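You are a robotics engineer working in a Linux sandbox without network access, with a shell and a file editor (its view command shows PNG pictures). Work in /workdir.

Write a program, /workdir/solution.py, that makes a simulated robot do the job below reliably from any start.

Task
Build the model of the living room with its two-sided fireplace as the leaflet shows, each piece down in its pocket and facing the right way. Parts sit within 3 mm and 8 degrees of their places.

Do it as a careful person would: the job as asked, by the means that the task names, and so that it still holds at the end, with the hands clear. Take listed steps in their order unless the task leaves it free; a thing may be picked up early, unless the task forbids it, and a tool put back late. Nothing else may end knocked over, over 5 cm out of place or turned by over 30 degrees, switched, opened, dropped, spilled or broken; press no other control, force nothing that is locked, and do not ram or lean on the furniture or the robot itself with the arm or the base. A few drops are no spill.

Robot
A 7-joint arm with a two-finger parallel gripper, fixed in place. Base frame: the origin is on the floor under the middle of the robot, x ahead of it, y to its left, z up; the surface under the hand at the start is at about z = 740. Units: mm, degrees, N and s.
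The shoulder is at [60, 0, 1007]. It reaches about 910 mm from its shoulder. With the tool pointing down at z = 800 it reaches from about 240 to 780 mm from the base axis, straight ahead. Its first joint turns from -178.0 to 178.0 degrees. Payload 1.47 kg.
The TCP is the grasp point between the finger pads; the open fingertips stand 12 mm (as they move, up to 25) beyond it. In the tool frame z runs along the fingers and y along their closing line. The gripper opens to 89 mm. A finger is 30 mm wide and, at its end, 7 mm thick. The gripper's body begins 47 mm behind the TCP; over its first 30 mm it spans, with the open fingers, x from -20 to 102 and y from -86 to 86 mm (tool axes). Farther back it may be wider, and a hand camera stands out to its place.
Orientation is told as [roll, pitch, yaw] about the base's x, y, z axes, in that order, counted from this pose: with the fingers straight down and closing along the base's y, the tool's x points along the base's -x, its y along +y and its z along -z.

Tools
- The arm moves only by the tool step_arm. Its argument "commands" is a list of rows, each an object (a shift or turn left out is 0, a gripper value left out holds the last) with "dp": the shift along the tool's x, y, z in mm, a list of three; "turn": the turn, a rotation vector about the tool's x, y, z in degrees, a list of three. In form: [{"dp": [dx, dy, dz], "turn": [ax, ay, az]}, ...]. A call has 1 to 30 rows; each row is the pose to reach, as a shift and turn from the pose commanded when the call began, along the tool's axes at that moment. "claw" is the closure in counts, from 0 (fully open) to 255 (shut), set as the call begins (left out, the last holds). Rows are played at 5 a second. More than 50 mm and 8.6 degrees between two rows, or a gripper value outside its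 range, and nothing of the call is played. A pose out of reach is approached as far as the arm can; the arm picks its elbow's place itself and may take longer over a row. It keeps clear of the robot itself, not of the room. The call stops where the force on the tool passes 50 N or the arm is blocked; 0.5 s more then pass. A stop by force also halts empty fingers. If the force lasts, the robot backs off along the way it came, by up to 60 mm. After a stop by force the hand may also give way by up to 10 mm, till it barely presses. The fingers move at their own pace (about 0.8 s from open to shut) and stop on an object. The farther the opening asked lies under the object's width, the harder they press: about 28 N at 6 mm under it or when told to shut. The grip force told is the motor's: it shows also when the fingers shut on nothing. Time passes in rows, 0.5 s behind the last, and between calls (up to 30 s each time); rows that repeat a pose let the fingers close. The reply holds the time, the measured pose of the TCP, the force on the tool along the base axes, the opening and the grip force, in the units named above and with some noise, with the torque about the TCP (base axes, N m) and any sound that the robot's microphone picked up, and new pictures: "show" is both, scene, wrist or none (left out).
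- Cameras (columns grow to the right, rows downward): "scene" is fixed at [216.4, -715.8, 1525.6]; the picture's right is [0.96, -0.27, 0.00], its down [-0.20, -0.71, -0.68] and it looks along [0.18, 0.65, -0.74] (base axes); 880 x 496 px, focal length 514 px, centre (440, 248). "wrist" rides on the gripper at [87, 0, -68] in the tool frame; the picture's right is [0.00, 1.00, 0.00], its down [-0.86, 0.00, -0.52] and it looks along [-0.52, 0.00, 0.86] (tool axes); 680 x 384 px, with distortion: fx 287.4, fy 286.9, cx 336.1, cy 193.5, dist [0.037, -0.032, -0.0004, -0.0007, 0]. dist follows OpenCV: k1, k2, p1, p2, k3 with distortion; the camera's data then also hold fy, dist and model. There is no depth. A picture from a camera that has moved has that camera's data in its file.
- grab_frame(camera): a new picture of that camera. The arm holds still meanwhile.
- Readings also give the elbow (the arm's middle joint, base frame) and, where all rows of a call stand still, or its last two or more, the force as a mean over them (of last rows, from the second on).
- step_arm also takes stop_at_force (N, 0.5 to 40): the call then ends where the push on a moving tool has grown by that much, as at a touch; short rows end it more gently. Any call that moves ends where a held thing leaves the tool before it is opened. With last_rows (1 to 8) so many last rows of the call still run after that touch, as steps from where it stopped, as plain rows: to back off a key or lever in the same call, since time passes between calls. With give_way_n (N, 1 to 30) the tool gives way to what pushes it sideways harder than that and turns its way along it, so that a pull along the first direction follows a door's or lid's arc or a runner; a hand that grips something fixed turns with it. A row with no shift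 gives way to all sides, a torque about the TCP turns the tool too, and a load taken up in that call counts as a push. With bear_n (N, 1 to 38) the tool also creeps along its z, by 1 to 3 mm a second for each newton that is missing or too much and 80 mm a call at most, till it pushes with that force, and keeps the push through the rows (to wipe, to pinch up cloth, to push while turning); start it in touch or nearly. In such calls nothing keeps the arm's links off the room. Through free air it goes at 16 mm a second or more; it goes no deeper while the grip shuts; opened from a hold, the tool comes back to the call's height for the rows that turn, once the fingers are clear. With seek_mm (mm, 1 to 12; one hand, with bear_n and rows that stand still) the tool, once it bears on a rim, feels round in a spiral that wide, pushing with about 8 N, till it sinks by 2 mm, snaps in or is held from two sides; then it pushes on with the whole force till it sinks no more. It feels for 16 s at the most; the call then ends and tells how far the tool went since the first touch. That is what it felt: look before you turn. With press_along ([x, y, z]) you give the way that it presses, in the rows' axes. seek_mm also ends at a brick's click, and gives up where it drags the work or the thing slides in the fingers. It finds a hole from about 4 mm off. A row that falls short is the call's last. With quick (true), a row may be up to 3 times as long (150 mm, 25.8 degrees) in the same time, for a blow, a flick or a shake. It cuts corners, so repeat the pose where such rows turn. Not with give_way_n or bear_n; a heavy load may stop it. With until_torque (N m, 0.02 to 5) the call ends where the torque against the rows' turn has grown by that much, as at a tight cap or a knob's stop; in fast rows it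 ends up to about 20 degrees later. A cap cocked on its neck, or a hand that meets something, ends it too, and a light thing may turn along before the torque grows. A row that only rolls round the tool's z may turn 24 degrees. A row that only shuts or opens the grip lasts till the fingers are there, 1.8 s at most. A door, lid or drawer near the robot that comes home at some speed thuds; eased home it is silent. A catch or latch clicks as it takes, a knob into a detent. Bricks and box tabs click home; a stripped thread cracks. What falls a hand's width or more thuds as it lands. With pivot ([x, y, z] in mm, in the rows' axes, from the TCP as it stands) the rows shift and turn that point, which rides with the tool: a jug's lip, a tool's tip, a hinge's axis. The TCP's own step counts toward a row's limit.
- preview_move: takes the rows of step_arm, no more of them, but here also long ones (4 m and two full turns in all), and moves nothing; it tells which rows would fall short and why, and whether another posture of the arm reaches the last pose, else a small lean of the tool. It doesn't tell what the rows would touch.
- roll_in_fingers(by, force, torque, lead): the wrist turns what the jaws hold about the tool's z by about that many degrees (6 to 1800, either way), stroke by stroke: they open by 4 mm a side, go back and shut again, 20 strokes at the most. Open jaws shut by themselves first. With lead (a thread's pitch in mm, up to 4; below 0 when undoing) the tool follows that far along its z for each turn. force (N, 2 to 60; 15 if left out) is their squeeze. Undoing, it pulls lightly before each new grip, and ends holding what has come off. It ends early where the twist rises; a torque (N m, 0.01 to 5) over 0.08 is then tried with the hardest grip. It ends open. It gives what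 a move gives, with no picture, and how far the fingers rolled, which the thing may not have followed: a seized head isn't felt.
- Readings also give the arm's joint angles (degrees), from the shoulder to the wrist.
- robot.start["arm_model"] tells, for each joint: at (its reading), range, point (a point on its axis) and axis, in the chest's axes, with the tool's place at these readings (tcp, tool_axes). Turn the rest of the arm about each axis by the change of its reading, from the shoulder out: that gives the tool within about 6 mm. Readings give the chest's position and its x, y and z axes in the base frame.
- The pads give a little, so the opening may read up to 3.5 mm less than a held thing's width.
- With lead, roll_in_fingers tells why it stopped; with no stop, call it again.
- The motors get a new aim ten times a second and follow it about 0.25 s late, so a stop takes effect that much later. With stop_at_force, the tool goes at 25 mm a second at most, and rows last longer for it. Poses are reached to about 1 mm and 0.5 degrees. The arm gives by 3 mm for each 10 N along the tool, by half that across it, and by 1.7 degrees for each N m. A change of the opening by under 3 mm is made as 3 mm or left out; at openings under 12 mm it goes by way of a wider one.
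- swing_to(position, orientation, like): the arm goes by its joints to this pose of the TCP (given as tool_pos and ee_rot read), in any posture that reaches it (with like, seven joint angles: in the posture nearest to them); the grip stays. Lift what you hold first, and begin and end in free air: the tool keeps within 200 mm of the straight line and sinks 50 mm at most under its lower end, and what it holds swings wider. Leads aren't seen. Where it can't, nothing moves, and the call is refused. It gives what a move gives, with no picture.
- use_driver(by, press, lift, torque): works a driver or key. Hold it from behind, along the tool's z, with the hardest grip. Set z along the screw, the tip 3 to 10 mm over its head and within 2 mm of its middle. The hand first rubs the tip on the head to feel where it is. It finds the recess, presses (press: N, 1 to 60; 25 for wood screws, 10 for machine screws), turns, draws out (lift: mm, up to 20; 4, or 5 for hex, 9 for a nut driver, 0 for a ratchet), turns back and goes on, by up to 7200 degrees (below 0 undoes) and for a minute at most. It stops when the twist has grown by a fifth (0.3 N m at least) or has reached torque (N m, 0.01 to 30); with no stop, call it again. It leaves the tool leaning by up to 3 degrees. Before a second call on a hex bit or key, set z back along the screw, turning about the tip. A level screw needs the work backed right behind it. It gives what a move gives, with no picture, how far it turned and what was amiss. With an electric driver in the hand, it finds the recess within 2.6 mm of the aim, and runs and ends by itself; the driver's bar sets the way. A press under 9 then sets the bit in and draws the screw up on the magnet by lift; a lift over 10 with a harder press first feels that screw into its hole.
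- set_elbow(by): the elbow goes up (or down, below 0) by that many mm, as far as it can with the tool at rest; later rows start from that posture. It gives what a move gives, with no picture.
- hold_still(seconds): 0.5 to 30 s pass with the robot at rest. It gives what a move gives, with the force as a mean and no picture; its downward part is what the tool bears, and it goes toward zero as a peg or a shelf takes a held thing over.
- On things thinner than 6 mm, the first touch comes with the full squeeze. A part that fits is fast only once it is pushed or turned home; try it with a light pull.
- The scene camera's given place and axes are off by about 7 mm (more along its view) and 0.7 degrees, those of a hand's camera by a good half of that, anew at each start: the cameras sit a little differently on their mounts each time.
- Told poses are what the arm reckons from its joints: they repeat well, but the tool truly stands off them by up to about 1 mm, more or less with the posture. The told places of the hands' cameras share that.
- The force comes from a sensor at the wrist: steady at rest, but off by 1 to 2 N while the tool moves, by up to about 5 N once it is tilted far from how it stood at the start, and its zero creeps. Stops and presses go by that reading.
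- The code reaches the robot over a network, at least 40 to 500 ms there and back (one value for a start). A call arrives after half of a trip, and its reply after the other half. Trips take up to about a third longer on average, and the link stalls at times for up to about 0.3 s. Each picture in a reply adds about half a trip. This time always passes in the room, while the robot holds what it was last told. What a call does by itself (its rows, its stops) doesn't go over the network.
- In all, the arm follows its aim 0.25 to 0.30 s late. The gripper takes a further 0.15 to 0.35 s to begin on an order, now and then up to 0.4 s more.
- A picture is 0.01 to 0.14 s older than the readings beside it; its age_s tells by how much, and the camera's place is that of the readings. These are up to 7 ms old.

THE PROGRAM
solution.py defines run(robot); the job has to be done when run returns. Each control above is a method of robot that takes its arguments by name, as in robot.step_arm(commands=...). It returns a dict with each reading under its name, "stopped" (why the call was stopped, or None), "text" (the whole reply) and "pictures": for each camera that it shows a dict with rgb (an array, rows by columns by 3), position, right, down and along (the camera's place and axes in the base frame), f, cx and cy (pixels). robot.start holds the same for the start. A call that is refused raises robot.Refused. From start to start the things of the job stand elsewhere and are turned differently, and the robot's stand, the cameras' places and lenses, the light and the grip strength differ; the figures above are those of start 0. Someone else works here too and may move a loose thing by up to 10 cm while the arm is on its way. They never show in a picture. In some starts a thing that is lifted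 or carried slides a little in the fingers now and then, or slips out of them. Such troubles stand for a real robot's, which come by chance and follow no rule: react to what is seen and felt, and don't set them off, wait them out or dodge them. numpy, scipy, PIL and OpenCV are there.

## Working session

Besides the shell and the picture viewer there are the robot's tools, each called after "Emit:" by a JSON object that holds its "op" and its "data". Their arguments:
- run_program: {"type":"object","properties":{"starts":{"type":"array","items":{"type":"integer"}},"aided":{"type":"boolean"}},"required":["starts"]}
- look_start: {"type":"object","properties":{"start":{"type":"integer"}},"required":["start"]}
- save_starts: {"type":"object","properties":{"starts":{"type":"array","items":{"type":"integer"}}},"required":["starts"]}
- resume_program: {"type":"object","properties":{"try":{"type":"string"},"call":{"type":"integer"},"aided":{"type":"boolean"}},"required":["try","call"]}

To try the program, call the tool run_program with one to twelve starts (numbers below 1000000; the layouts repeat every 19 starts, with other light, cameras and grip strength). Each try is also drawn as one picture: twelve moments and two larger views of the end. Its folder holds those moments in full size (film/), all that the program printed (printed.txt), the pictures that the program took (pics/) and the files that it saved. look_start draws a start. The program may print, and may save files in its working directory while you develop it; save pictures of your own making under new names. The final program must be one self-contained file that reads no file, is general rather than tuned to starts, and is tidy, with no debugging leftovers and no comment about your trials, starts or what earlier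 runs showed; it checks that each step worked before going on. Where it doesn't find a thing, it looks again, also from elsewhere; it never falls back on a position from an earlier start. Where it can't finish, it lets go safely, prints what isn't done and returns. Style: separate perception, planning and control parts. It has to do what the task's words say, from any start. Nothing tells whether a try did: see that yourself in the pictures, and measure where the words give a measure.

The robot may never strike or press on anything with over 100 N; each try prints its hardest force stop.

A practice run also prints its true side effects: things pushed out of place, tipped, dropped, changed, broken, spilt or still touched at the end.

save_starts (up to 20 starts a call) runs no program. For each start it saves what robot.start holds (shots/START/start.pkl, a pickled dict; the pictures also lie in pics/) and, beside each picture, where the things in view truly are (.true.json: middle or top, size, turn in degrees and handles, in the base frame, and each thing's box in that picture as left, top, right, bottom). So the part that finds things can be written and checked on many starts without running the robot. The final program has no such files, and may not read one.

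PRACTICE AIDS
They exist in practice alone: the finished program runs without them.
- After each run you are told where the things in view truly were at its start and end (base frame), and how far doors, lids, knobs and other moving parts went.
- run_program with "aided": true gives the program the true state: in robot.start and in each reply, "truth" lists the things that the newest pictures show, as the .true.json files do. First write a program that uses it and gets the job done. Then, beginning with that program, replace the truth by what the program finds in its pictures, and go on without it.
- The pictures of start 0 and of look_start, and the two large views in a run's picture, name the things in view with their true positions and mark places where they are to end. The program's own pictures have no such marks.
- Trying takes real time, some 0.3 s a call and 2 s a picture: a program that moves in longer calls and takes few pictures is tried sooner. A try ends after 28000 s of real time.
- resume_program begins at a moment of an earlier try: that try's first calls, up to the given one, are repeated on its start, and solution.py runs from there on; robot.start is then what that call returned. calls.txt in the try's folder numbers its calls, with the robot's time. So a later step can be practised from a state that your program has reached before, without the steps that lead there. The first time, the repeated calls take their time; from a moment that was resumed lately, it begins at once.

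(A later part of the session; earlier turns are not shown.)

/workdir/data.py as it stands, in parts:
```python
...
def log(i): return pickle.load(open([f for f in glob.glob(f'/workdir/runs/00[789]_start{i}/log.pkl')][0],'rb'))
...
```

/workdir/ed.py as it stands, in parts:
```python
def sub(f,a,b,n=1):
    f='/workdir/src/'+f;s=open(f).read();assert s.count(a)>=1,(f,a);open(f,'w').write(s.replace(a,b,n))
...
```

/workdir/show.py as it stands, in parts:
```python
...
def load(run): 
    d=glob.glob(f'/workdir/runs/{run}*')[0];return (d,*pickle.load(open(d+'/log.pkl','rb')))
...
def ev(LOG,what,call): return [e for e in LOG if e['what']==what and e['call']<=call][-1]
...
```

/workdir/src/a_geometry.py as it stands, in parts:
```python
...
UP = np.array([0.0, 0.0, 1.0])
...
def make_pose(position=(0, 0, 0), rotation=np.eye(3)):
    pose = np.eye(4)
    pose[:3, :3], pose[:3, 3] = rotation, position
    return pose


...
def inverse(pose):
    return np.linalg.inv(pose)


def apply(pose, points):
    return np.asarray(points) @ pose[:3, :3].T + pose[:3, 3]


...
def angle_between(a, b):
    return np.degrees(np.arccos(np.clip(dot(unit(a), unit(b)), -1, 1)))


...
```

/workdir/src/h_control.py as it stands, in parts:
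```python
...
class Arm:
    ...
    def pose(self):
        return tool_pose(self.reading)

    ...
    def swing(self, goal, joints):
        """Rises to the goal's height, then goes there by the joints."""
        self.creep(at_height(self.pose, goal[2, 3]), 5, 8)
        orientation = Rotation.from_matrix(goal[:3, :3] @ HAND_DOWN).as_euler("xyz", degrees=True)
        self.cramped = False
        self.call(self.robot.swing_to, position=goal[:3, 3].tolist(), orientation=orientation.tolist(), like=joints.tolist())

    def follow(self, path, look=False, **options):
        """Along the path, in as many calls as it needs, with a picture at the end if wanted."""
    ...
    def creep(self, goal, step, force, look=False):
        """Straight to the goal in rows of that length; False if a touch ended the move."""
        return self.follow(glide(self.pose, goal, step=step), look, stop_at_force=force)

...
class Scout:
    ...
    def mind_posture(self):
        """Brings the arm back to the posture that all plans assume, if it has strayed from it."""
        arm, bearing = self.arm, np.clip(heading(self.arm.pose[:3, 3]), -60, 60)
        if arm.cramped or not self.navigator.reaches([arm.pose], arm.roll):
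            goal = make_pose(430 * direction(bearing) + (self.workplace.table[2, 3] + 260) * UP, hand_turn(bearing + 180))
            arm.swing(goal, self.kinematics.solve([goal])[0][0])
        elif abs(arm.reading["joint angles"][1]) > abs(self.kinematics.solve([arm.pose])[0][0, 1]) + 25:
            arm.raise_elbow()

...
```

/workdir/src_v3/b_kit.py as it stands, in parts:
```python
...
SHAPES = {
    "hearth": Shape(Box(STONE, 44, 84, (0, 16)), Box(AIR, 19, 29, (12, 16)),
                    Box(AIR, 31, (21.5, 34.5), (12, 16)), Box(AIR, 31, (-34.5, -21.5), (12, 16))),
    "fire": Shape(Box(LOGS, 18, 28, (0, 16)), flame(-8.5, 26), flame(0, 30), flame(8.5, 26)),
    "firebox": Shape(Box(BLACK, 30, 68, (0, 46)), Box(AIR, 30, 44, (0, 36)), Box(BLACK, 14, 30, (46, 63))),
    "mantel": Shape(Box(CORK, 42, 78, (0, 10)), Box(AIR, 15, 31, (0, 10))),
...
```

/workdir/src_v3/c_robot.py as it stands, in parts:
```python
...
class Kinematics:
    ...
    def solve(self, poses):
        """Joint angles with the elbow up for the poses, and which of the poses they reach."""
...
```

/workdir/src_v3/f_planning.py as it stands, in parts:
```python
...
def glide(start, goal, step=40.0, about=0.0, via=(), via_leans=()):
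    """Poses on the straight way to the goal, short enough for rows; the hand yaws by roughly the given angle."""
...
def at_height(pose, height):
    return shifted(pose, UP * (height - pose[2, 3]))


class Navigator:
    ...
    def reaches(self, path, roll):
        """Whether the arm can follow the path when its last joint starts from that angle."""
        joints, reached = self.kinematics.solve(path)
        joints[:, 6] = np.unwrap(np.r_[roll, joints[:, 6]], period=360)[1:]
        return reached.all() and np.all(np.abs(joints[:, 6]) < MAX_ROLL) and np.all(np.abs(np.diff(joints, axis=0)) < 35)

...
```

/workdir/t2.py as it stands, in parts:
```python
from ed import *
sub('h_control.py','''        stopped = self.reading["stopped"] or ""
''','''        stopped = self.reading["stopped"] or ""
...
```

```bash
cd /workdir && export OMP_NUM_THREADS=1 OPENBLAS_NUM_THREADS=1 && python3 - <<'E'
from ed import *
sub('h_control.py','''        """Rises to the goal's height, then goes there by the joints."""
        self.creep(at_height(self.pose, goal[2, 3]), 5, 8)
''','''        """Rises to the goal's height, goes toward it as far as it can, and takes up the posture there."""
        self.creep(at_height(self.pose, goal[2, 3]), 5, 8)
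        self.follow(glide(self.pose, make_pose(goal[:3, 3], self.pose[:3, :3]), step=20))
''')
sub('h_control.py','''        if arm.cramped or not self.navigator.reaches([arm.pose], arm.roll):
''','''        sideways = abs(arm.reading["joint angles"][2])  # how far the elbow has swung aside
        if arm.cramped or sideways > 80 or not self.navigator.reaches([arm.pose], arm.roll):
''')
sub('h_control.py','''        elif abs(arm.reading["joint angles"][1]) > abs(self.kinematics.solve([arm.pose])[0][0, 1]) + 25:
''','''        elif sideways > 45:
''')
E
sed -n 1,14p plan_test.py; sed -n 1,36p src/c_robot.py; python3 - <<'E'
from show import *
for f in sorted(glob.glob('runs/0*/log.pkl')):
    run=f.split('/')[1]
    if run<'018' or run[:3] in('021',): continue
    d,LOG,CALLS,st=load(run)
    for e in LOG:
        if e['what']=='setback' and 'slipped' in e['why']:
            p=ev(LOG,'plan',e['call']-1);T=inverse(ev(LOG,'stock',e['call'])['table'])
            c=[i for i in range(p['call'],e['call']) if 'left the tool' in (CALLS[i][2]['stopped'] or '')]
            n=[x for x in LOG if x['what']=='candidate' and x['taken'] and x['call']>e['call'] and x['kind']==p['kind']]
            if c and n: print(run[:3],run[9:],p['kind'],apply(T,p['source'][:3,3]).round()[:2],'>',apply(T,p['target'][:3,3]).round()[:2],'stop',apply(T,CALLS[c[0]][2]['tool_pos']).round(),CALLS[c[0]][2]['stopped'][11:17],len(CALLS[c[0]][1]['commands']),'land',apply(T,apply(n[0]['pose'],SHAPES[p['kind']].middle)).round(),round(angle_between(n[0]['pose'][:3,2],UP)))
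E
```

```text
from data import *
import geo,sys
R=found()
def world(i):
    st=geo.start(i);kin=Kinematics(st);v=View(st);cam=inverse(v.tool)@v.told
    m,p=CAL[i];table=flat_pose(*p[:2,3],p[2,3]-20,heading(p[:3,0]))
    return kin,cam,Workplace(table,Body(PLATE,p,'plate'),[Body(TRAY,q,'tray') for q in R[i][1]],[Body(SHAPES[k],q,k) for k,q in R[i][0]])
if __name__=='__main__':
  for i in map(int,sys.argv[1:]):
    kin,cam,W=world(i);N=Navigator(kin,W.table)
    t=time.time();out=[];hs=[]
    for step in LEAFLET:
        for hop in range(6):
            tr=next_transfer(lambda b:GraspPlanner(kin,cam,W,b,[]),W,step)
# ======================================================================================
# The robot's body: hand outline and arm kinematics
# ======================================================================================

FULL_OPENING = 88.8
WRIST_RADIUS = 70
HAND_DOWN = np.diag([-1.0, 1.0, -1.0])


def tool_pose(reading):
    return make_pose(reading["tool_pos"], Rotation.from_euler("xyz", reading["ee_rot"], degrees=True).as_matrix() @ HAND_DOWN)


def tip_length(opening):
    """How far the fingertips stand beyond the TCP; their links swing them forward as they close."""
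    return np.sqrt(55.0 ** 2 - (opening / 2 - 8.9) ** 2) - 30.0


def finger_blocks(opening):
    """Both fingers and their links as boxes in the tool frame: rows of (low corner, high corner)."""
    # Half width, thickness from the pad's face outward, and the span back from the tip.
    sections = [(15.5, 0, 7, 0, 42), (11, 7, 12.5, 9, 42), (14, 0, 17, 38, 56), (14, -5, 12, 56, 75),
                (7, 17, 30, 47, 85), (7, 30, 44, 58, 90)]
    tip, blocks = tip_length(opening), []
    for (half, inner, outer, near, far), side in itertools.product(sections, (1, -1)):
        y = sorted(side * (opening / 2 + np.array([inner, outer])))
        blocks.append([(-half, y[0], tip - far), (half, y[1], tip - near)])
    return np.array(blocks)


BODY_BLOCKS = np.array([[(-30, -53, -90), (30, 53, -47)], [(-58, -53, -150), (38, 53, -80)],
                        [(72, -17, -100), (110, 17, -62)], [(30, -8, -135), (90, 8, -85)],
                        [(-45, -55, -195), (45, 55, -150)]], float)


class Kinematics:
018 2 seat [-246.  -50.] > [-139.  -46.] stop [-201.   -9.   95.] row 8: 18 land [-229.  -26.   29.] 8
018 36 media unit [-365.  108.] > [-98.  98.] stop [-330.   63.   81.] row 5: 22 land [-351.   90.   18.] 0
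018 36 coffee table [-520.  -42.] > [-66. -12.] stop [-331.    7.   61.] row 11 26 land [-389.    7.   17.] 0
018 36 coffee table [-389.    7.] > [-66. -12.] stop [-319.   20.   59.] row 5: 23 land [-375.   19.   17.] 0
018 8 fire [-309.  -36.] > [25.  0.] stop [-168.   -3.   78.] row 11 24 land [-202.    1.   20.] 32
018 8 seat [-259.  -57.] > [-138.  -46.] stop [-219.  -40.   72.] row 4: 18 land [-246.  -19.   26.] 0
018 8 seat [-330. -139.] > [-91. -93.] stop [-295.  -46.   72.] row 7: 24 land [-305.  -43.   26.] 0
020 4 chimney [388. 105.] > [24.  0.] stop [367.  78. 132.] row 7: 29 land [389. 111.  28.] 0
022 103 armchair [-407.  -62.] > [138.  42.] stop [139.  43.  79.] row 9: 10 land [128.  54.  46.] 0
023 108 seat [-337. -144.] > [-91. -93.] stop [-190.   31.  100.] row 16 28 land [-220.   47.   30.] 13
023 108 seat [-215.   46.] > [-91. -93.] stop [-72.  34.  84.] row 11 21 land [-68.  83.  41.] 0
023 113 hearth [-276.   41.] > [25. -0.] stop [-164.   22.   67.] row 7: 21 land [-227.   32.   17.] 6
023 114 hearth [-280.   14.] > [25.  0.] stop [-73.   4.  71.] row 12 21 land [-115.    8.   28.] 0
023 118 media unit [-457. -130.] > [-98.  98.] stop [-450. -104.  103.] row 4: 26 land [-459. -130.   13.] 0
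```

```bash
cd /workdir && ls && wc -l src/*.py
```

```text
base0.py
brief.py
build.py
cal.pkl
closeup.py
cols.py
crops.py
d1.pkl
d2.pkl
data.py
det.py
dev
dimfit.py
ed.py
endview.py
geo.py
he0.pkl
held_test.py
items.pkl
j3.py
joints.py
keep
keep.sh
lathefit.py
lib.py
mem.py
mont.py
o1
ott.py
pics
plan_test.py
platefit.py
plates.pkl
rests.py
runs
s36.py
scat.py
seq.py
shots
show.py
slides.py
solution.py
src
src_v1
src_v2
src_v3
start0
state.py
stock.py
symm.py
t.py
t2.py
topmap.py
v
ways.py
   362 src/a_geometry.py
   106 src/b_kit.py
    98 src/c_robot.py
   303 src/d_vision.py
   456 src/e_finding.py
   193 src/f_planning.py
   231 src/g_grasping.py
   494 src/h_control.py
  2243 total
```

```bash
cd /workdir && cat src/a_geometry.py src/b_kit.py src/c_robot.py
```

```text
import copy
import itertools
from collections import Counter
from contextlib import suppress
from dataclasses import dataclass, field
from functools import cache, cached_property
from operator import itemgetter

import cv2
import numpy as np
from scipy import ndimage
from scipy.spatial import ConvexHull, cKDTree
from scipy.spatial.transform import Rotation

# ======================================================================================
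# Geometry: poses are 4 x 4 matrices, lengths are in mm and angles in degrees
# ======================================================================================

UP = np.array([0.0, 0.0, 1.0])
SIX_WAYS = np.vstack([np.eye(3), -np.eye(3)])


def unit(v):
    v = np.asarray(v, float)
    return v / np.maximum(np.linalg.norm(v, axis=-1, keepdims=True), 1e-12)


def dot(a, b):
    return np.einsum("...i,...i->...", a, b)


def turn(vector):
    return Rotation.from_rotvec(vector, degrees=True).as_matrix()


def turn_vector(matrix):
    return Rotation.from_matrix(matrix).as_rotvec(degrees=True)


def make_pose(position=(0, 0, 0), rotation=np.eye(3)):
    pose = np.eye(4)
    pose[:3, :3], pose[:3, 3] = rotation, position
    return pose


def flat_pose(x, y, z, yaw=0.0):
    return make_pose((x, y, z), turn(UP * yaw))


def inverse(pose):
    return np.linalg.inv(pose)


def apply(pose, points):
    return np.asarray(points) @ pose[:3, :3].T + pose[:3, 3]


def shifted(pose, by):
    return make_pose(pose[:3, 3] + by, pose[:3, :3])


def nudged(pose, twist):
    """The pose shifted by twist[:3] and turned about its own origin by twist[3:], in outer axes."""
    return make_pose(pose[:3, 3] + twist[:3], turn(twist[3:]) @ pose[:3, :3])


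def twist_between(start, end):
    return np.r_[end[:3, 3] - start[:3, 3], turn_vector(end[:3, :3] @ start[:3, :3].T)]


def heading(vector):
    return np.degrees(np.arctan2(vector[1], vector[0]))


def spin_of(rotation):
    """The turn about the vertical that comes nearest to the rotation."""
    return heading([rotation[0, 0] + rotation[1, 1], rotation[1, 0] - rotation[0, 1]])


def upright(pose):
    return pose[2, 2] > 0.9


def direction(angle):
    return np.array([np.cos(np.radians(angle)), np.sin(np.radians(angle)), 0.0])


def wrap(angle, period=360.0):
    return (angle + period / 2) % period - period / 2


def angle_between(a, b):
    return np.degrees(np.arccos(np.clip(dot(unit(a), unit(b)), -1, 1)))


def spread(low, high, step):
    """The middles of equal cells, about one step long, that fill the interval."""
    count = max(1, round((high - low) / step))
    return low + (np.arange(count) + 0.5) * (high - low) / count


def lattice(*axes):
    return np.stack(np.meshgrid(*axes, indexing="ij"), -1).reshape(-1, len(axes)).astype(float)


def thinned(points, step):
    """The indices of one point for each cell of that size."""
    return np.unique(np.floor(points / step + 0.37), axis=0, return_index=True)[1]


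def scattered(points, count):
    """The indices of so many of the points, as far from each other as can be."""
    chosen, distances = [0], np.inf
    while len(chosen) < min(count, len(points)):
        distances = np.minimum(distances, np.linalg.norm(points - points[chosen[-1]], axis=1))
        chosen.append(distances.argmax())
    return chosen


class Box:
    """A block of one material; a block of AIR is a recess in the solids listed before it."""

    def __init__(self, material, x, y, z, bevel=0.0):
        spans = [(-s / 2, s / 2) if np.isscalar(s) else s for s in (x, y, z)]
        self.material, self.bevel = material, bevel
        self.low, self.high = np.array(spans, float).T

    def contains(self, points):
        return np.all((points > self.low) & (points < self.high), -1)

    def creases(self, step):
        """Points along the edges, with the edges' directions."""
        for axis in range(3):
            axes = [(self.low[i], self.high[i]) for i in range(3)]
            if self.high[axis] - self.low[axis] > 3:
                axes[axis] = spread(self.low[axis] + 1, self.high[axis] - 1, step)
                points = lattice(*axes)
                yield points, np.tile(np.eye(3)[axis], (len(points), 1))

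    def faces(self, step):
        """Points on the faces, with their outward normals and the area each stands for."""
        for axis, side in itertools.product(range(3), (-1, 1)):
            axes = [spread(self.low[i], self.high[i], step) for i in range(3)]
            axes[axis] = [self.high[axis] if side > 0 else self.low[axis]]
            points = lattice(*axes)
            area = np.prod(np.delete(self.high - self.low, axis)) / len(points)
            yield points, np.tile(side * np.eye(3)[axis], (len(points), 1)), area


class Lathe:
    """A turned solid about an upright axis, given as (radius, height) from the bottom up."""

    bevel = 0.0

    def __init__(self, material, profile, at=(0.0, 0.0)):
        self.material, self.profile, self.centre = material, np.array(profile, float), np.r_[at, 0.0]
        radius = self.profile[:, 0].max()
        self.low = self.centre + [-radius, -radius, self.profile[0, 1]]
        self.high = self.centre + [radius, radius, self.profile[-1, 1]]

    def contains(self, points):
        p = points - self.centre
        limit = np.interp(p[..., 2], self.profile[:, 1], self.profile[:, 0], left=-1, right=-1)
        return np.hypot(p[..., 0], p[..., 1]) < limit

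    def ring(self, radius, height, step):
        angles = spread(0, 2 * np.pi, min(step / max(radius, 0.1), 1.0))
        outward = np.c_[np.cos(angles), np.sin(angles), np.zeros(len(angles))]
        return self.centre + radius * outward + UP * height, outward

    def creases(self, step):
        for radius, height in self.profile[self.profile[:, 0] > 1.5]:
            points, outward = self.ring(radius, height, step)
            yield points, np.cross(UP, outward)

    def outline(self, step):
        """Rows of radius, height, the normal's radial and upward parts, and length, along the profile."""
        line = np.vstack([(0, self.low[2]), self.profile, (0, self.high[2])])
        rows = []
        for a, b in zip(line[:-1], line[1:]):
            length, slope = np.linalg.norm(b - a), unit(b - a)
            places = spread(0, length, step) if length > 0 else []
            rows += [(*(a + slope * s), slope[1], -slope[0], length / len(places)) for s in places]
        return np.array(rows)

    def faces(self, step):
        for radius, height, radial, upward, length in self.outline(step):
            points, outward = self.ring(radius, height, step)
            yield points, radial * outward + upward * UP, 2 * np.pi * radius * length / len(points)

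    @cached_property
    def flanks(self):
        rows = self.outline(1.5)
        return rows[rows[:, 2] > 0.2]

    def limbs(self, eye):
        """Where the curved surface turns away from the eye: points, directions and normals."""
        radius, height, radial, upward, _ = self.flanks.T
        eye = eye - self.centre
        cosine = (radius - upward * (eye[2] - height) / radial) / max(np.hypot(eye[0], eye[1]), 1e-6)
        rows = np.tile(np.flatnonzero(np.abs(cosine) < 0.97), 2)
        angle = np.arctan2(eye[1], eye[0]) + np.arccos(cosine[rows]) * np.repeat([1, -1], len(rows) // 2)
        outward = np.c_[np.cos(angle), np.sin(angle), np.zeros(len(angle))]
        points = self.centre + radius[rows, None] * outward + height[rows, None] * UP
        along = radial[rows, None] * UP - upward[rows, None] * outward
        return points, along, radial[rows, None] * outward + upward[rows, None] * UP


class Samples(dict):
    """Named arrays of one length."""

    __getattr__ = dict.__getitem__

    @property
    def count(self):
        return len(next(iter(self.values())))

    def where(self, which):
        return Samples({name: values[which] for name, values in self.items()})

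    @staticmethod
    def joined(parts):
        return Samples({name: np.concatenate([part[name] for part in parts]) for name in parts[0]})


class Shape:
    """A body made of solids, with the samples by which it is found in pictures and kept clear of."""

    def __init__(self, *solids, step=2.0):
        self.solids, self.step = solids, step
        self.low = np.min([s.low for s in solids if s.material != AIR], 0)
        self.high = np.max([s.high for s in solids if s.material != AIR], 0)
        self.middle = (self.low + self.high) / 2
        self.radius = np.linalg.norm(self.high - self.middle)

    def material_at(self, points):
        material = np.zeros(points.shape[:-1], int)
        for solid in self.solids:
            material[solid.contains(points)] = solid.material
        return material

    @cached_property
    def skin(self):
        parts = []
        for solid in self.solids:
            for points, normals, area in solid.faces(1.5 * self.step):
                normals = -normals if solid.material == AIR else normals
                material = self.material_at(points - 0.05 * normals)
                bare = (self.material_at(points + 0.05 * normals) == AIR) & (material != AIR)
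                bare &= (material == solid.material) | (solid.material == AIR)
                parts.append(Samples(point=points, normal=normals, material=material,
                                     area=np.full(len(points), area)).where(bare))
        return Samples.joined(parts)

    @cached_property
    def edges(self):
        """Points on the body's edges, each with the normals, widths and materials of the two faces there."""
        parts = [Samples(point=p, along=t, bevel=np.full(len(p), s.bevel))
                 for s in self.solids for p, t in s.creases(self.step)]
        edges = Samples.joined(parts)
        first = unit(np.cross(edges.along, np.where(np.abs(edges.along[:, 2:]) > 0.9, [1.0, 0, 0], UP)))
        second = np.cross(edges.along, first)
        angles = spread(0, 2 * np.pi, 2 * np.pi / 48)
        ring = np.cos(angles)[:, None] * first[:, None] + np.sin(angles)[:, None] * second[:, None]
        empty = self.material_at(edges.point[:, None] + 0.2 * ring) == AIR
        outward = unit((ring * empty[..., None]).sum(1))
        bend = (np.pi * empty.mean(1) - np.pi / 2)[:, None, None]
        sideways = np.cross(edges.along, outward)[:, None] * np.array([1, -1])[:, None]
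        normals = np.cos(bend) * outward[:, None] + np.sin(bend) * sideways
        runs = np.cos(bend) * sideways - np.sin(bend) * outward[:, None]
        walk = edges.point[:, None, None] + runs[:, :, None] * np.arange(0.5, 12, 0.5)[:, None]
        under = self.material_at(walk - 0.1 * normals[:, :, None])
        same = (under == under[..., :1]) & (self.material_at(walk + 0.3 * normals[:, :, None]) == AIR)
        edges.update(point=edges.point - 0.4 * (edges.bevel * (bend[:, 0, 0] > 0.1))[:, None] * outward,
                     outward=outward, bend=np.degrees(2 * bend[:, 0, 0]), normals=normals,
                     spans=runs * 0.5 * (1 + np.cumprod(same, -1).sum(-1))[..., None], materials=under[..., 0])
        real = empty.any(1) & ~empty.all(1)
        real &= (np.abs(edges.bend) > 25) | (edges.materials[:, 0] != edges.materials[:, 1])
        edges = edges.where(real)
        twins = cKDTree(np.c_[edges.point, 3 * np.abs(edges.along)]).query_pairs(0.5 * self.step, output_type="ndarray")
        return edges.where(~np.isin(np.arange(edges.count), twins[:, 1]))

    @cached_property
    def folds(self):
        """In how many ways the body looks the same when turned about its upright axis; 0 if it is round."""
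        inside = self.skin.point - 0.3 * self.skin.normal
        alike = [np.mean(self.material_at(inside @ turn(UP * angle)) == self.material_at(inside)) > 0.96 for angle in (37, 180)]
        return 0 if alike[0] else 2 if alike[1] else 1

    @cached_property
    def centre_of_mass(self):
        return np.argwhere(self.core).mean(0) + 0.5 + self.low

    @cached_property
    def rests(self):
        """The poses in which the body lies still on level ground under its middle, the upright one first."""
        corners = self.edges.point[ConvexHull(self.edges.point).vertices]
        span = np.arange(-24, 25)
        tips = lattice(span, span if self.folds else [0], [0])
        sides = {0: [(90, 0, 0)], 2: [(90, 0, 0), (0, 90, 0)], 1: [(90, 0, 0), (0, 90, 0), (-90, 0, 0), (0, -90, 0)]}
        rests = [np.eye(4)]
        for side in sides[self.folds] + [(180, 0, 0)]:
            rotations = turn(tips) @ turn(side)
            heights = (rotations[:, 2] @ (self.centre_of_mass - corners).T).max(1) + 0.004 * np.linalg.norm(tips, axis=1)
            dips = (ndimage.minimum_filter(heights.reshape(len(span), -1), 5).ravel() == heights) & (np.abs(tips).max(1) < 24)
            if dips.any():
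                rotation = rotations[np.where(dips, heights, np.inf).argmin()]
                rests.append(make_pose(np.r_[-(rotation @ self.middle)[:2], -(corners @ rotation[2]).min()], rotation))
        return rests

    @cached_property
    def core(self):
        """Millimetre cells that lie well inside the body."""
        xs, ys, zs = (np.arange(a + 0.5, b + 0.5) for a, b in zip(self.low, self.high))
        slabs = [np.all(self.material_at(lattice(xs, ys, [z])[:, None] + 0.7 * SIX_WAYS) != AIR, 1) for z in zs]
        return np.stack(slabs, -1).reshape(len(xs), len(ys), -1)

    @cached_property
    def filling(self):
        """Points all through the body."""
        return 2 * np.argwhere(self.core[1::2, 1::2, 1::2]) + 1.5 + self.low

    @cached_property
    def pith(self):
        """Points all round the body, well under its skin."""
        points = self.skin.point - 2.2 * self.skin.normal
        return points[np.all(self.material_at(points[:, None] + 2 * SIX_WAYS) != AIR, 1)]

    def hides(self, points, eye):
        """Which of the points, in the body's own axes, the body hides from the eye."""
        rays = unit(eye - points)
        rays[np.abs(rays) < 1e-9] = 1e-9
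        a, b = (self.low - points) / rays, (self.high - points) / rays
        enter, leave = np.maximum(np.minimum(a, b).max(1), 0.5), np.maximum(a, b).min(1)
        hidden = leave > enter + 1
        if hidden.any():
            enter, depth = enter[hidden], (leave - enter)[hidden]
            steps = enter[:, None] + depth[:, None] * spread(0, 1, 2 / depth.max())
            cells = (points[hidden, None] + rays[hidden, None] * steps[..., None] - self.low).astype(int)
            cells = np.minimum(cells, np.array(self.core.shape) - 1)
            hidden[hidden] = self.core[cells[..., 0], cells[..., 1], cells[..., 2]].any(1)
        return hidden

    def contours(self, eye):
        """The edges and limbs that face the eye, with their kind and the faces that show beside them."""
        edges = self.edges
        facing = dot(edges.normals, unit(eye - edges.point)[:, None]) > 0
        rim = (facing.sum(1) == 1) & (edges.bend > 0)
        parts = [Samples(point=edges.point, along=edges.along, outward=edges.outward, rim=rim, bend=edges.bend,
                         spans=edges.spans, facing=facing, materials=edges.materials).where(rim | facing.all(1))]
        for solid in self.solids:
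            if isinstance(solid, Lathe) and solid.material != AIR:
                points, along, normals = solid.limbs(eye)
                n = len(points)
                parts.append(Samples(point=points, along=along, outward=normals, rim=np.ones(n, bool),
                                     bend=np.full(n, 90.0), spans=np.repeat(-solid.profile[:, 0].max() * normals[:, None], 2, 1),
                                     facing=np.tile([True, False], (n, 1)), materials=np.full((n, 2), solid.material)
                                     ).where(self.material_at(points + 0.2 * normals) == AIR))
        contours = Samples.joined(parts)
        return contours.where(~self.hides(contours.point + 0.3 * contours.outward, eye))


# ======================================================================================
# The kit: each piece stands on its origin, and its front, if it has one, looks along -y
# ======================================================================================

(AIR, WOOD, POCKET, STONE, BLACK, CORK, TAUPE, TAN, WHITE, BIRCH, SCREEN, GREEN, CREAM, CUSHION, WALNUT,
 LOGS, FLAME, RED, SHADE, BRASS, LEAF, NAVY, GLASS, LAWN, FELT, LAMINATE) = range(26)


# How each material's upper faces look in the light that gives the plate its colour here.
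PAINTS = {WOOD: [(190, 156, 110)], POCKET: [(93, 81, 73)], STONE: [(141, 135, 127)], BLACK: [(60, 60, 59)],
          CORK: [(172, 124, 77)], TAUPE: [(161, 142, 119)], TAN: [(180, 133, 88)], WHITE: [(215, 211, 203)],
          BIRCH: [(199, 164, 119)], GREEN: [(130, 156, 84)],
          SCREEN: [(160, 185, 212), (170, 134, 107), (190, 212, 240), (195, 155, 125), (205, 213, 218)],
          CREAM: [(200, 186, 155)], CUSHION: [(140, 66, 48)], WALNUT: [(89, 68, 57)],
          LOGS: [(89, 68, 57), (118, 78, 50)], FLAME: [(205, 122, 52), (165, 102, 56)],
          RED: [(165, 66, 58), (128, 70, 65)], SHADE: [(168, 91, 61)], BRASS: [(160, 122, 48)], LEAF: [(78, 108, 66)],
          GLASS: [(150, 178, 200), (125, 152, 153), (115, 150, 108), (205, 208, 202)], NAVY: [(62, 69, 84)],
          LAWN: [(88, 112, 62)], FELT: [(125, 124, 121)], LAMINATE: [(171, 172, 161)]}


def flame(y, tip):
    return Lathe(FLAME, [(3.8, 16), (4.9, 19), (0.3, tip)], (0, y))


SHAPES = {
    "hearth": Shape(Box(STONE, 44, 84, (0, 16)), Box(AIR, 19, 29, (12, 16)),
                    Box(AIR, 31, (21.5, 34.5), (12, 16)), Box(AIR, 31, (-34.5, -21.5), (12, 16))),
    "fire": Shape(Box(LOGS, 18, 28, (0, 16)), flame(-8.5, 26), flame(0, 30), flame(8.5, 26)),
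    "firebox": Shape(Box(BLACK, 30, 68, (0, 46)), Box(AIR, 30, 44, (0, 36)), Box(BLACK, 14, 30, (46, 63))),
    "mantel": Shape(Box(CORK, 42, 78, (0, 10)), Box(AIR, 15, 31, (0, 10))),
    "chimney": Shape(Box(TAUPE, 32, 64, (0, 46)), Box(AIR, 15, 31, (0, 8))),
    "corner": Shape(Box(TAN, 42, 42, (0, 20), 1), Box(TAN, 42, (11, 21), (20, 42), 1.5),
                    Box(TAN, (11, 21), (-21, 11), (20, 42), 1.5), Box(TAN, (-20.8, 11), (-20.8, 11), (20, 24), 2)),
    "seat": Shape(Box(TAN, 42, 42, (0, 20), 1), Box(TAN, 42, (11, 21), (20, 42), 1.5),
                  Box(TAN, 41.6, (-20.8, 11), (20, 24), 2)),
    "coffee table": Shape(Box(WHITE, 36, 52, (0, 8), 1), Box(BLACK, 14, 30, (8, 14)), Box(WHITE, 36, 52, (14, 24), 1)),
    "media unit": Shape(Box(WHITE, 104, 26, (0, 19)), Box(BIRCH, 104, 26, (19, 26)), Box(AIR, 33, 17, (22, 26))),
    "television": Shape(Box(BLACK, 32, 16, (0, 7)), Box(BLACK, 64, 7, (7, 45)), Box(SCREEN, 59, (-3.5, -2), (9.5, 42.5))),
    "armchair": Shape(Box(CREAM, 36, 38, (0, 23)), Box(CREAM, 36, (10, 19), (23, 52), 1.5),
                      Box(CREAM, (12, 18), (-19, 10), (23, 34), 1.5), Box(CREAM, (-18, -12), (-19, 10), (23, 34), 1.5),
                      Box(CUSHION, 21, (3, 10), (23, 40), 2.5)),
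    "ottoman": Shape(Lathe(GREEN, [(13.5, 0), (13.5, 21.2), (12, 24.1), (0.5, 25.2)])),
    "pedestal": Shape(Lathe(WALNUT, [(14, 0), (14, 7), (6, 8), (4, 14), (4, 31), (20, 31), (20, 40)]),
                      Lathe(AIR, [(8, 36), (8, 40)])),
    "vase": Shape(Lathe(RED, [(7.2, 0), (7.2, 6.3), (8.7, 9.3), (9.9, 16.5), (10.1, 22), (7.6, 26.3), (8, 28)])),
    "window": Shape(Box(WHITE, 104, 26, (0, 24)), Box(WHITE, 104, (3, 13), (24, 76)), Box(LAWN, 98.5, (-12.5, 3), (24, 26.5), 1.5),
                    *[Box(GLASS, (x - 14, x + 14), (3, 4), (26.5, 70)) for x in (-32.6, 0, 32.6)]),
    "lamp": Shape(Lathe(BRASS, [(12.7, 0), (12.7, 7), (2.7, 8), (2.7, 54)]), Lathe(SHADE, [(13, 54), (11.4, 74)])),
    "plant": Shape(Lathe(NAVY, [(12, 0), (12, 23), (10, 24)]), Lathe(LEAF, [(8.5, 24), (12, 28.5), (13.3, 37), (9, 48.5), (0.5, 55)])),
}

TABLE_HEIGHT = 740.0  # roughly; the pictures tell it exactly
PLATE_SIZE = np.array([340.0, 250.0, 20.0])
POCKET_DEPTH = 5.0
BACK_OF_WORKPLACE = 170.0  # farther behind the plate's middle stand the leaflet, the wall and other things

# The pockets' middles and sizes, with x to the right and y upward as in the leaflet's view from above.
POCKETS = [((25, 0), (45, 85)), ((-138, -93), (43, 43)), ((-138, -46), (43, 43)), ((-91, -93), (43, 43)),
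           ((-98, 98), (105, 27)), ((-66, -12), (37, 53)), ((138, 42), (39, 37)), ((138, -80), (39, 37)),
           ((104, 100), (105, 27)), ((82, 42), (28,)), ((82, -80), (28,)), ((132, -19), (29,)),
           ((-14, -96), (27,)), ((-4, 98), (25,))]


def pocket(material, middle, size, low, high):
    if len(size) == 1:
        return Lathe(material, [(size[0] / 2, low), (size[0] / 2, high)], middle)
    return Box(material, *[(m - s / 2, m + s / 2) for m, s in zip(middle, size)], (low, high))


PLATE = Shape(Box(WOOD, *PLATE_SIZE[:2], (-PLATE_SIZE[2], 0)),
              Box(POCKET, *(PLATE_SIZE[:2] - 8), (-POCKET_DEPTH - 2, -POCKET_DEPTH)),
              *[pocket(AIR, middle, size, -POCKET_DEPTH, 0) for middle, size in POCKETS], step=3.0)
TABLE_TOP = Shape(Box(LAMINATE, 1200, (-215, BACK_OF_WORKPLACE + 20), (-20, 0)), step=4.0)  # its free part, round the plate's middle
TRAY_FLOOR = 5.0
TRAY = Shape(Box(WOOD, 239.5, 329.5, (0, 10.5)), Box(FELT, 226.5, 316.5, (4, TRAY_FLOOR)),
             Box(AIR, 226.5, 316.5, (TRAY_FLOOR, 10.5)), step=3.0)


@dataclass(eq=False)
class Step:
    """A piece's place: on the plate or on an earlier step's piece, and how deep it goes in."""

    kind: str
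    x: float = 0.0
    y: float = 0.0
    yaw: float = 0.0
    on: str = "plate"
    floor: float = -POCKET_DEPTH
    depth: float = POCKET_DEPTH

    @property
    def place(self):
        return flat_pose(self.x, self.y, self.floor, self.yaw)


LEAFLET = [
    Step("hearth", 25, 0), Step("fire", on="hearth", floor=12, depth=4), Step("firebox", on="hearth", floor=12, depth=4),
    Step("mantel", on="firebox", floor=46, depth=17), Step("chimney", on="firebox", floor=56, depth=7),
    Step("corner", -138, -93, 180), Step("seat", -138, -46, 90), Step("seat", -91, -93, 180),
    Step("media unit", -98, 98), Step("coffee table", -66, -12), Step("television", on="media unit", floor=22, depth=4),
    Step("armchair", 138, 42, -90), Step("armchair", 138, -80, -90), Step("ottoman", 82, 42), Step("ottoman", 82, -80),
    Step("pedestal", 132, -19), Step("vase", on="pedestal", floor=36, depth=4),
    Step("window", 104, 100), Step("lamp", -14, -96), Step("plant", -4, 98),
]


# ======================================================================================
# The robot's body: hand outline and arm kinematics
# ======================================================================================

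FULL_OPENING = 88.8
WRIST_RADIUS = 70
HAND_DOWN = np.diag([-1.0, 1.0, -1.0])


def tool_pose(reading):
    return make_pose(reading["tool_pos"], Rotation.from_euler("xyz", reading["ee_rot"], degrees=True).as_matrix() @ HAND_DOWN)


def tip_length(opening):
    """How far the fingertips stand beyond the TCP; their links swing them forward as they close."""
    return np.sqrt(55.0 ** 2 - (opening / 2 - 8.9) ** 2) - 30.0


def finger_blocks(opening):
    """Both fingers and their links as boxes in the tool frame: rows of (low corner, high corner)."""
    # Half width, thickness from the pad's face outward, and the span back from the tip.
    sections = [(15.5, 0, 7, 0, 42), (11, 7, 12.5, 9, 42), (14, 0, 17, 38, 56), (14, -5, 12, 56, 75),
                (7, 17, 30, 47, 85), (7, 30, 44, 58, 90)]
    tip, blocks = tip_length(opening), []
    for (half, inner, outer, near, far), side in itertools.product(sections, (1, -1)):
        y = sorted(side * (opening / 2 + np.array([inner, outer])))
        blocks.append([(-half, y[0], tip - far), (half, y[1], tip - near)])
    return np.array(blocks)


BODY_BLOCKS = np.array([[(-30, -53, -90), (30, 53, -47)], [(-58, -53, -150), (38, 53, -80)],
                        [(72, -17, -100), (110, 17, -62)], [(30, -8, -135), (90, 8, -85)],
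                        [(-45, -55, -195), (45, 55, -150)]], float)


class Kinematics:
    """Forward and inverse kinematics, for many poses at a time."""

    def __init__(self, start):
        model, chest = start["arm_model"], np.array(start["chest position"])
        self.reference = np.array(model["at"])
        self.limits = np.array(model["range"]) + [6, -6]
        self.limits[3, 0] = 30  # short of the stretched elbow
        self.limits[4:6] = [(-120, 120), (8, 170)]  # short of the straight wrist, where it would have to flip
        self.points, self.axes = np.array(model["point"]) + chest, unit(model["axis"])
        self.home = make_pose(np.array(model["tcp"]) + chest, tool_pose(start)[:3, :3])
        self.shoulder = self.points[1]

    def forward(self, joints):
        """The tool poses, and each joint's point and axis, for rows of joint angles."""
        chain, points, axes = np.tile(np.eye(4), (len(joints), 1, 1)), [], []
        for point, axis, angle in zip(self.points, self.axes, np.radians(joints - self.reference).T):
            points.append(chain[:, :3, :3] @ point + chain[:, :3, 3])
            axes.append(chain[:, :3, :3] @ axis)
            cross = np.cross(np.eye(3), axis)
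            link = np.tile(np.eye(4), (len(joints), 1, 1))
            link[:, :3, :3] += np.sin(angle)[:, None, None] * cross + (1 - np.cos(angle))[:, None, None] * cross @ cross
            link[:, :3, 3] = point - link[:, :3, :3] @ point
            chain = chain @ link
        return chain @ self.home, np.stack(points, 1), np.stack(axes, 1)

    def solve(self, poses):
        """Joint angles with the elbow up for the poses, and which of the poses they reach."""
        poses = np.array(poses)
        bearing = heading((poses[:, :3, 3] - self.shoulder).T)
        joints = np.tile([0.0, 15, 0, 95, 0, 65, 0], (len(poses), 1))
        joints[:, 0] = bearing
        joints[:, 6] = wrap(bearing - np.array([split_turn(pose[:3, :3])[0] for pose in poses]) + 180)
        for _ in range(22):
            reached, points, axes = self.forward(joints)
            error = np.c_[(poses - reached)[:, :3, 3] / 300,
                          np.radians(turn_vector(poses[:, :3, :3] @ reached[:, :3, :3].transpose(0, 2, 1)))]
            jacobian = np.concatenate([np.cross(axes, reached[:, None, :3, 3] - points) / 300, axes], 2)
            jacobian[:, 2] = 0
            step = np.linalg.solve(jacobian @ jacobian.transpose(0, 2, 1) + 3e-4 * np.eye(7), jacobian @ error[..., None])
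            step = np.degrees(step[..., 0])
            joints += step * np.minimum(1, 25 / np.maximum(np.abs(step).max(1, keepdims=True), 1e-9))
            joints[:, 6] = wrap(joints[:, 6])
            joints[:, :6] = np.clip(joints[:, :6], *self.limits[:6].T)
        return joints, np.linalg.norm(error, axis=1) < 2e-3


def lean_of(rotation):
    """The shortest turn that takes the hand from straight down to where it points."""
    axis = np.cross(-UP, rotation[:, 2])
    return unit(axis) * angle_between(-UP, rotation[:, 2])


def split_turn(rotation):
    """The hand's orientation as a yaw about the vertical, followed by a lean."""
    lean = lean_of(rotation)
    return heading(-(turn(-lean) @ rotation)[:, 0]), lean


def hand_turn(yaw, lean=(0, 0, 0)):
    return turn(lean) @ turn(np.multiply.outer(yaw, UP)) @ HAND_DOWN
```

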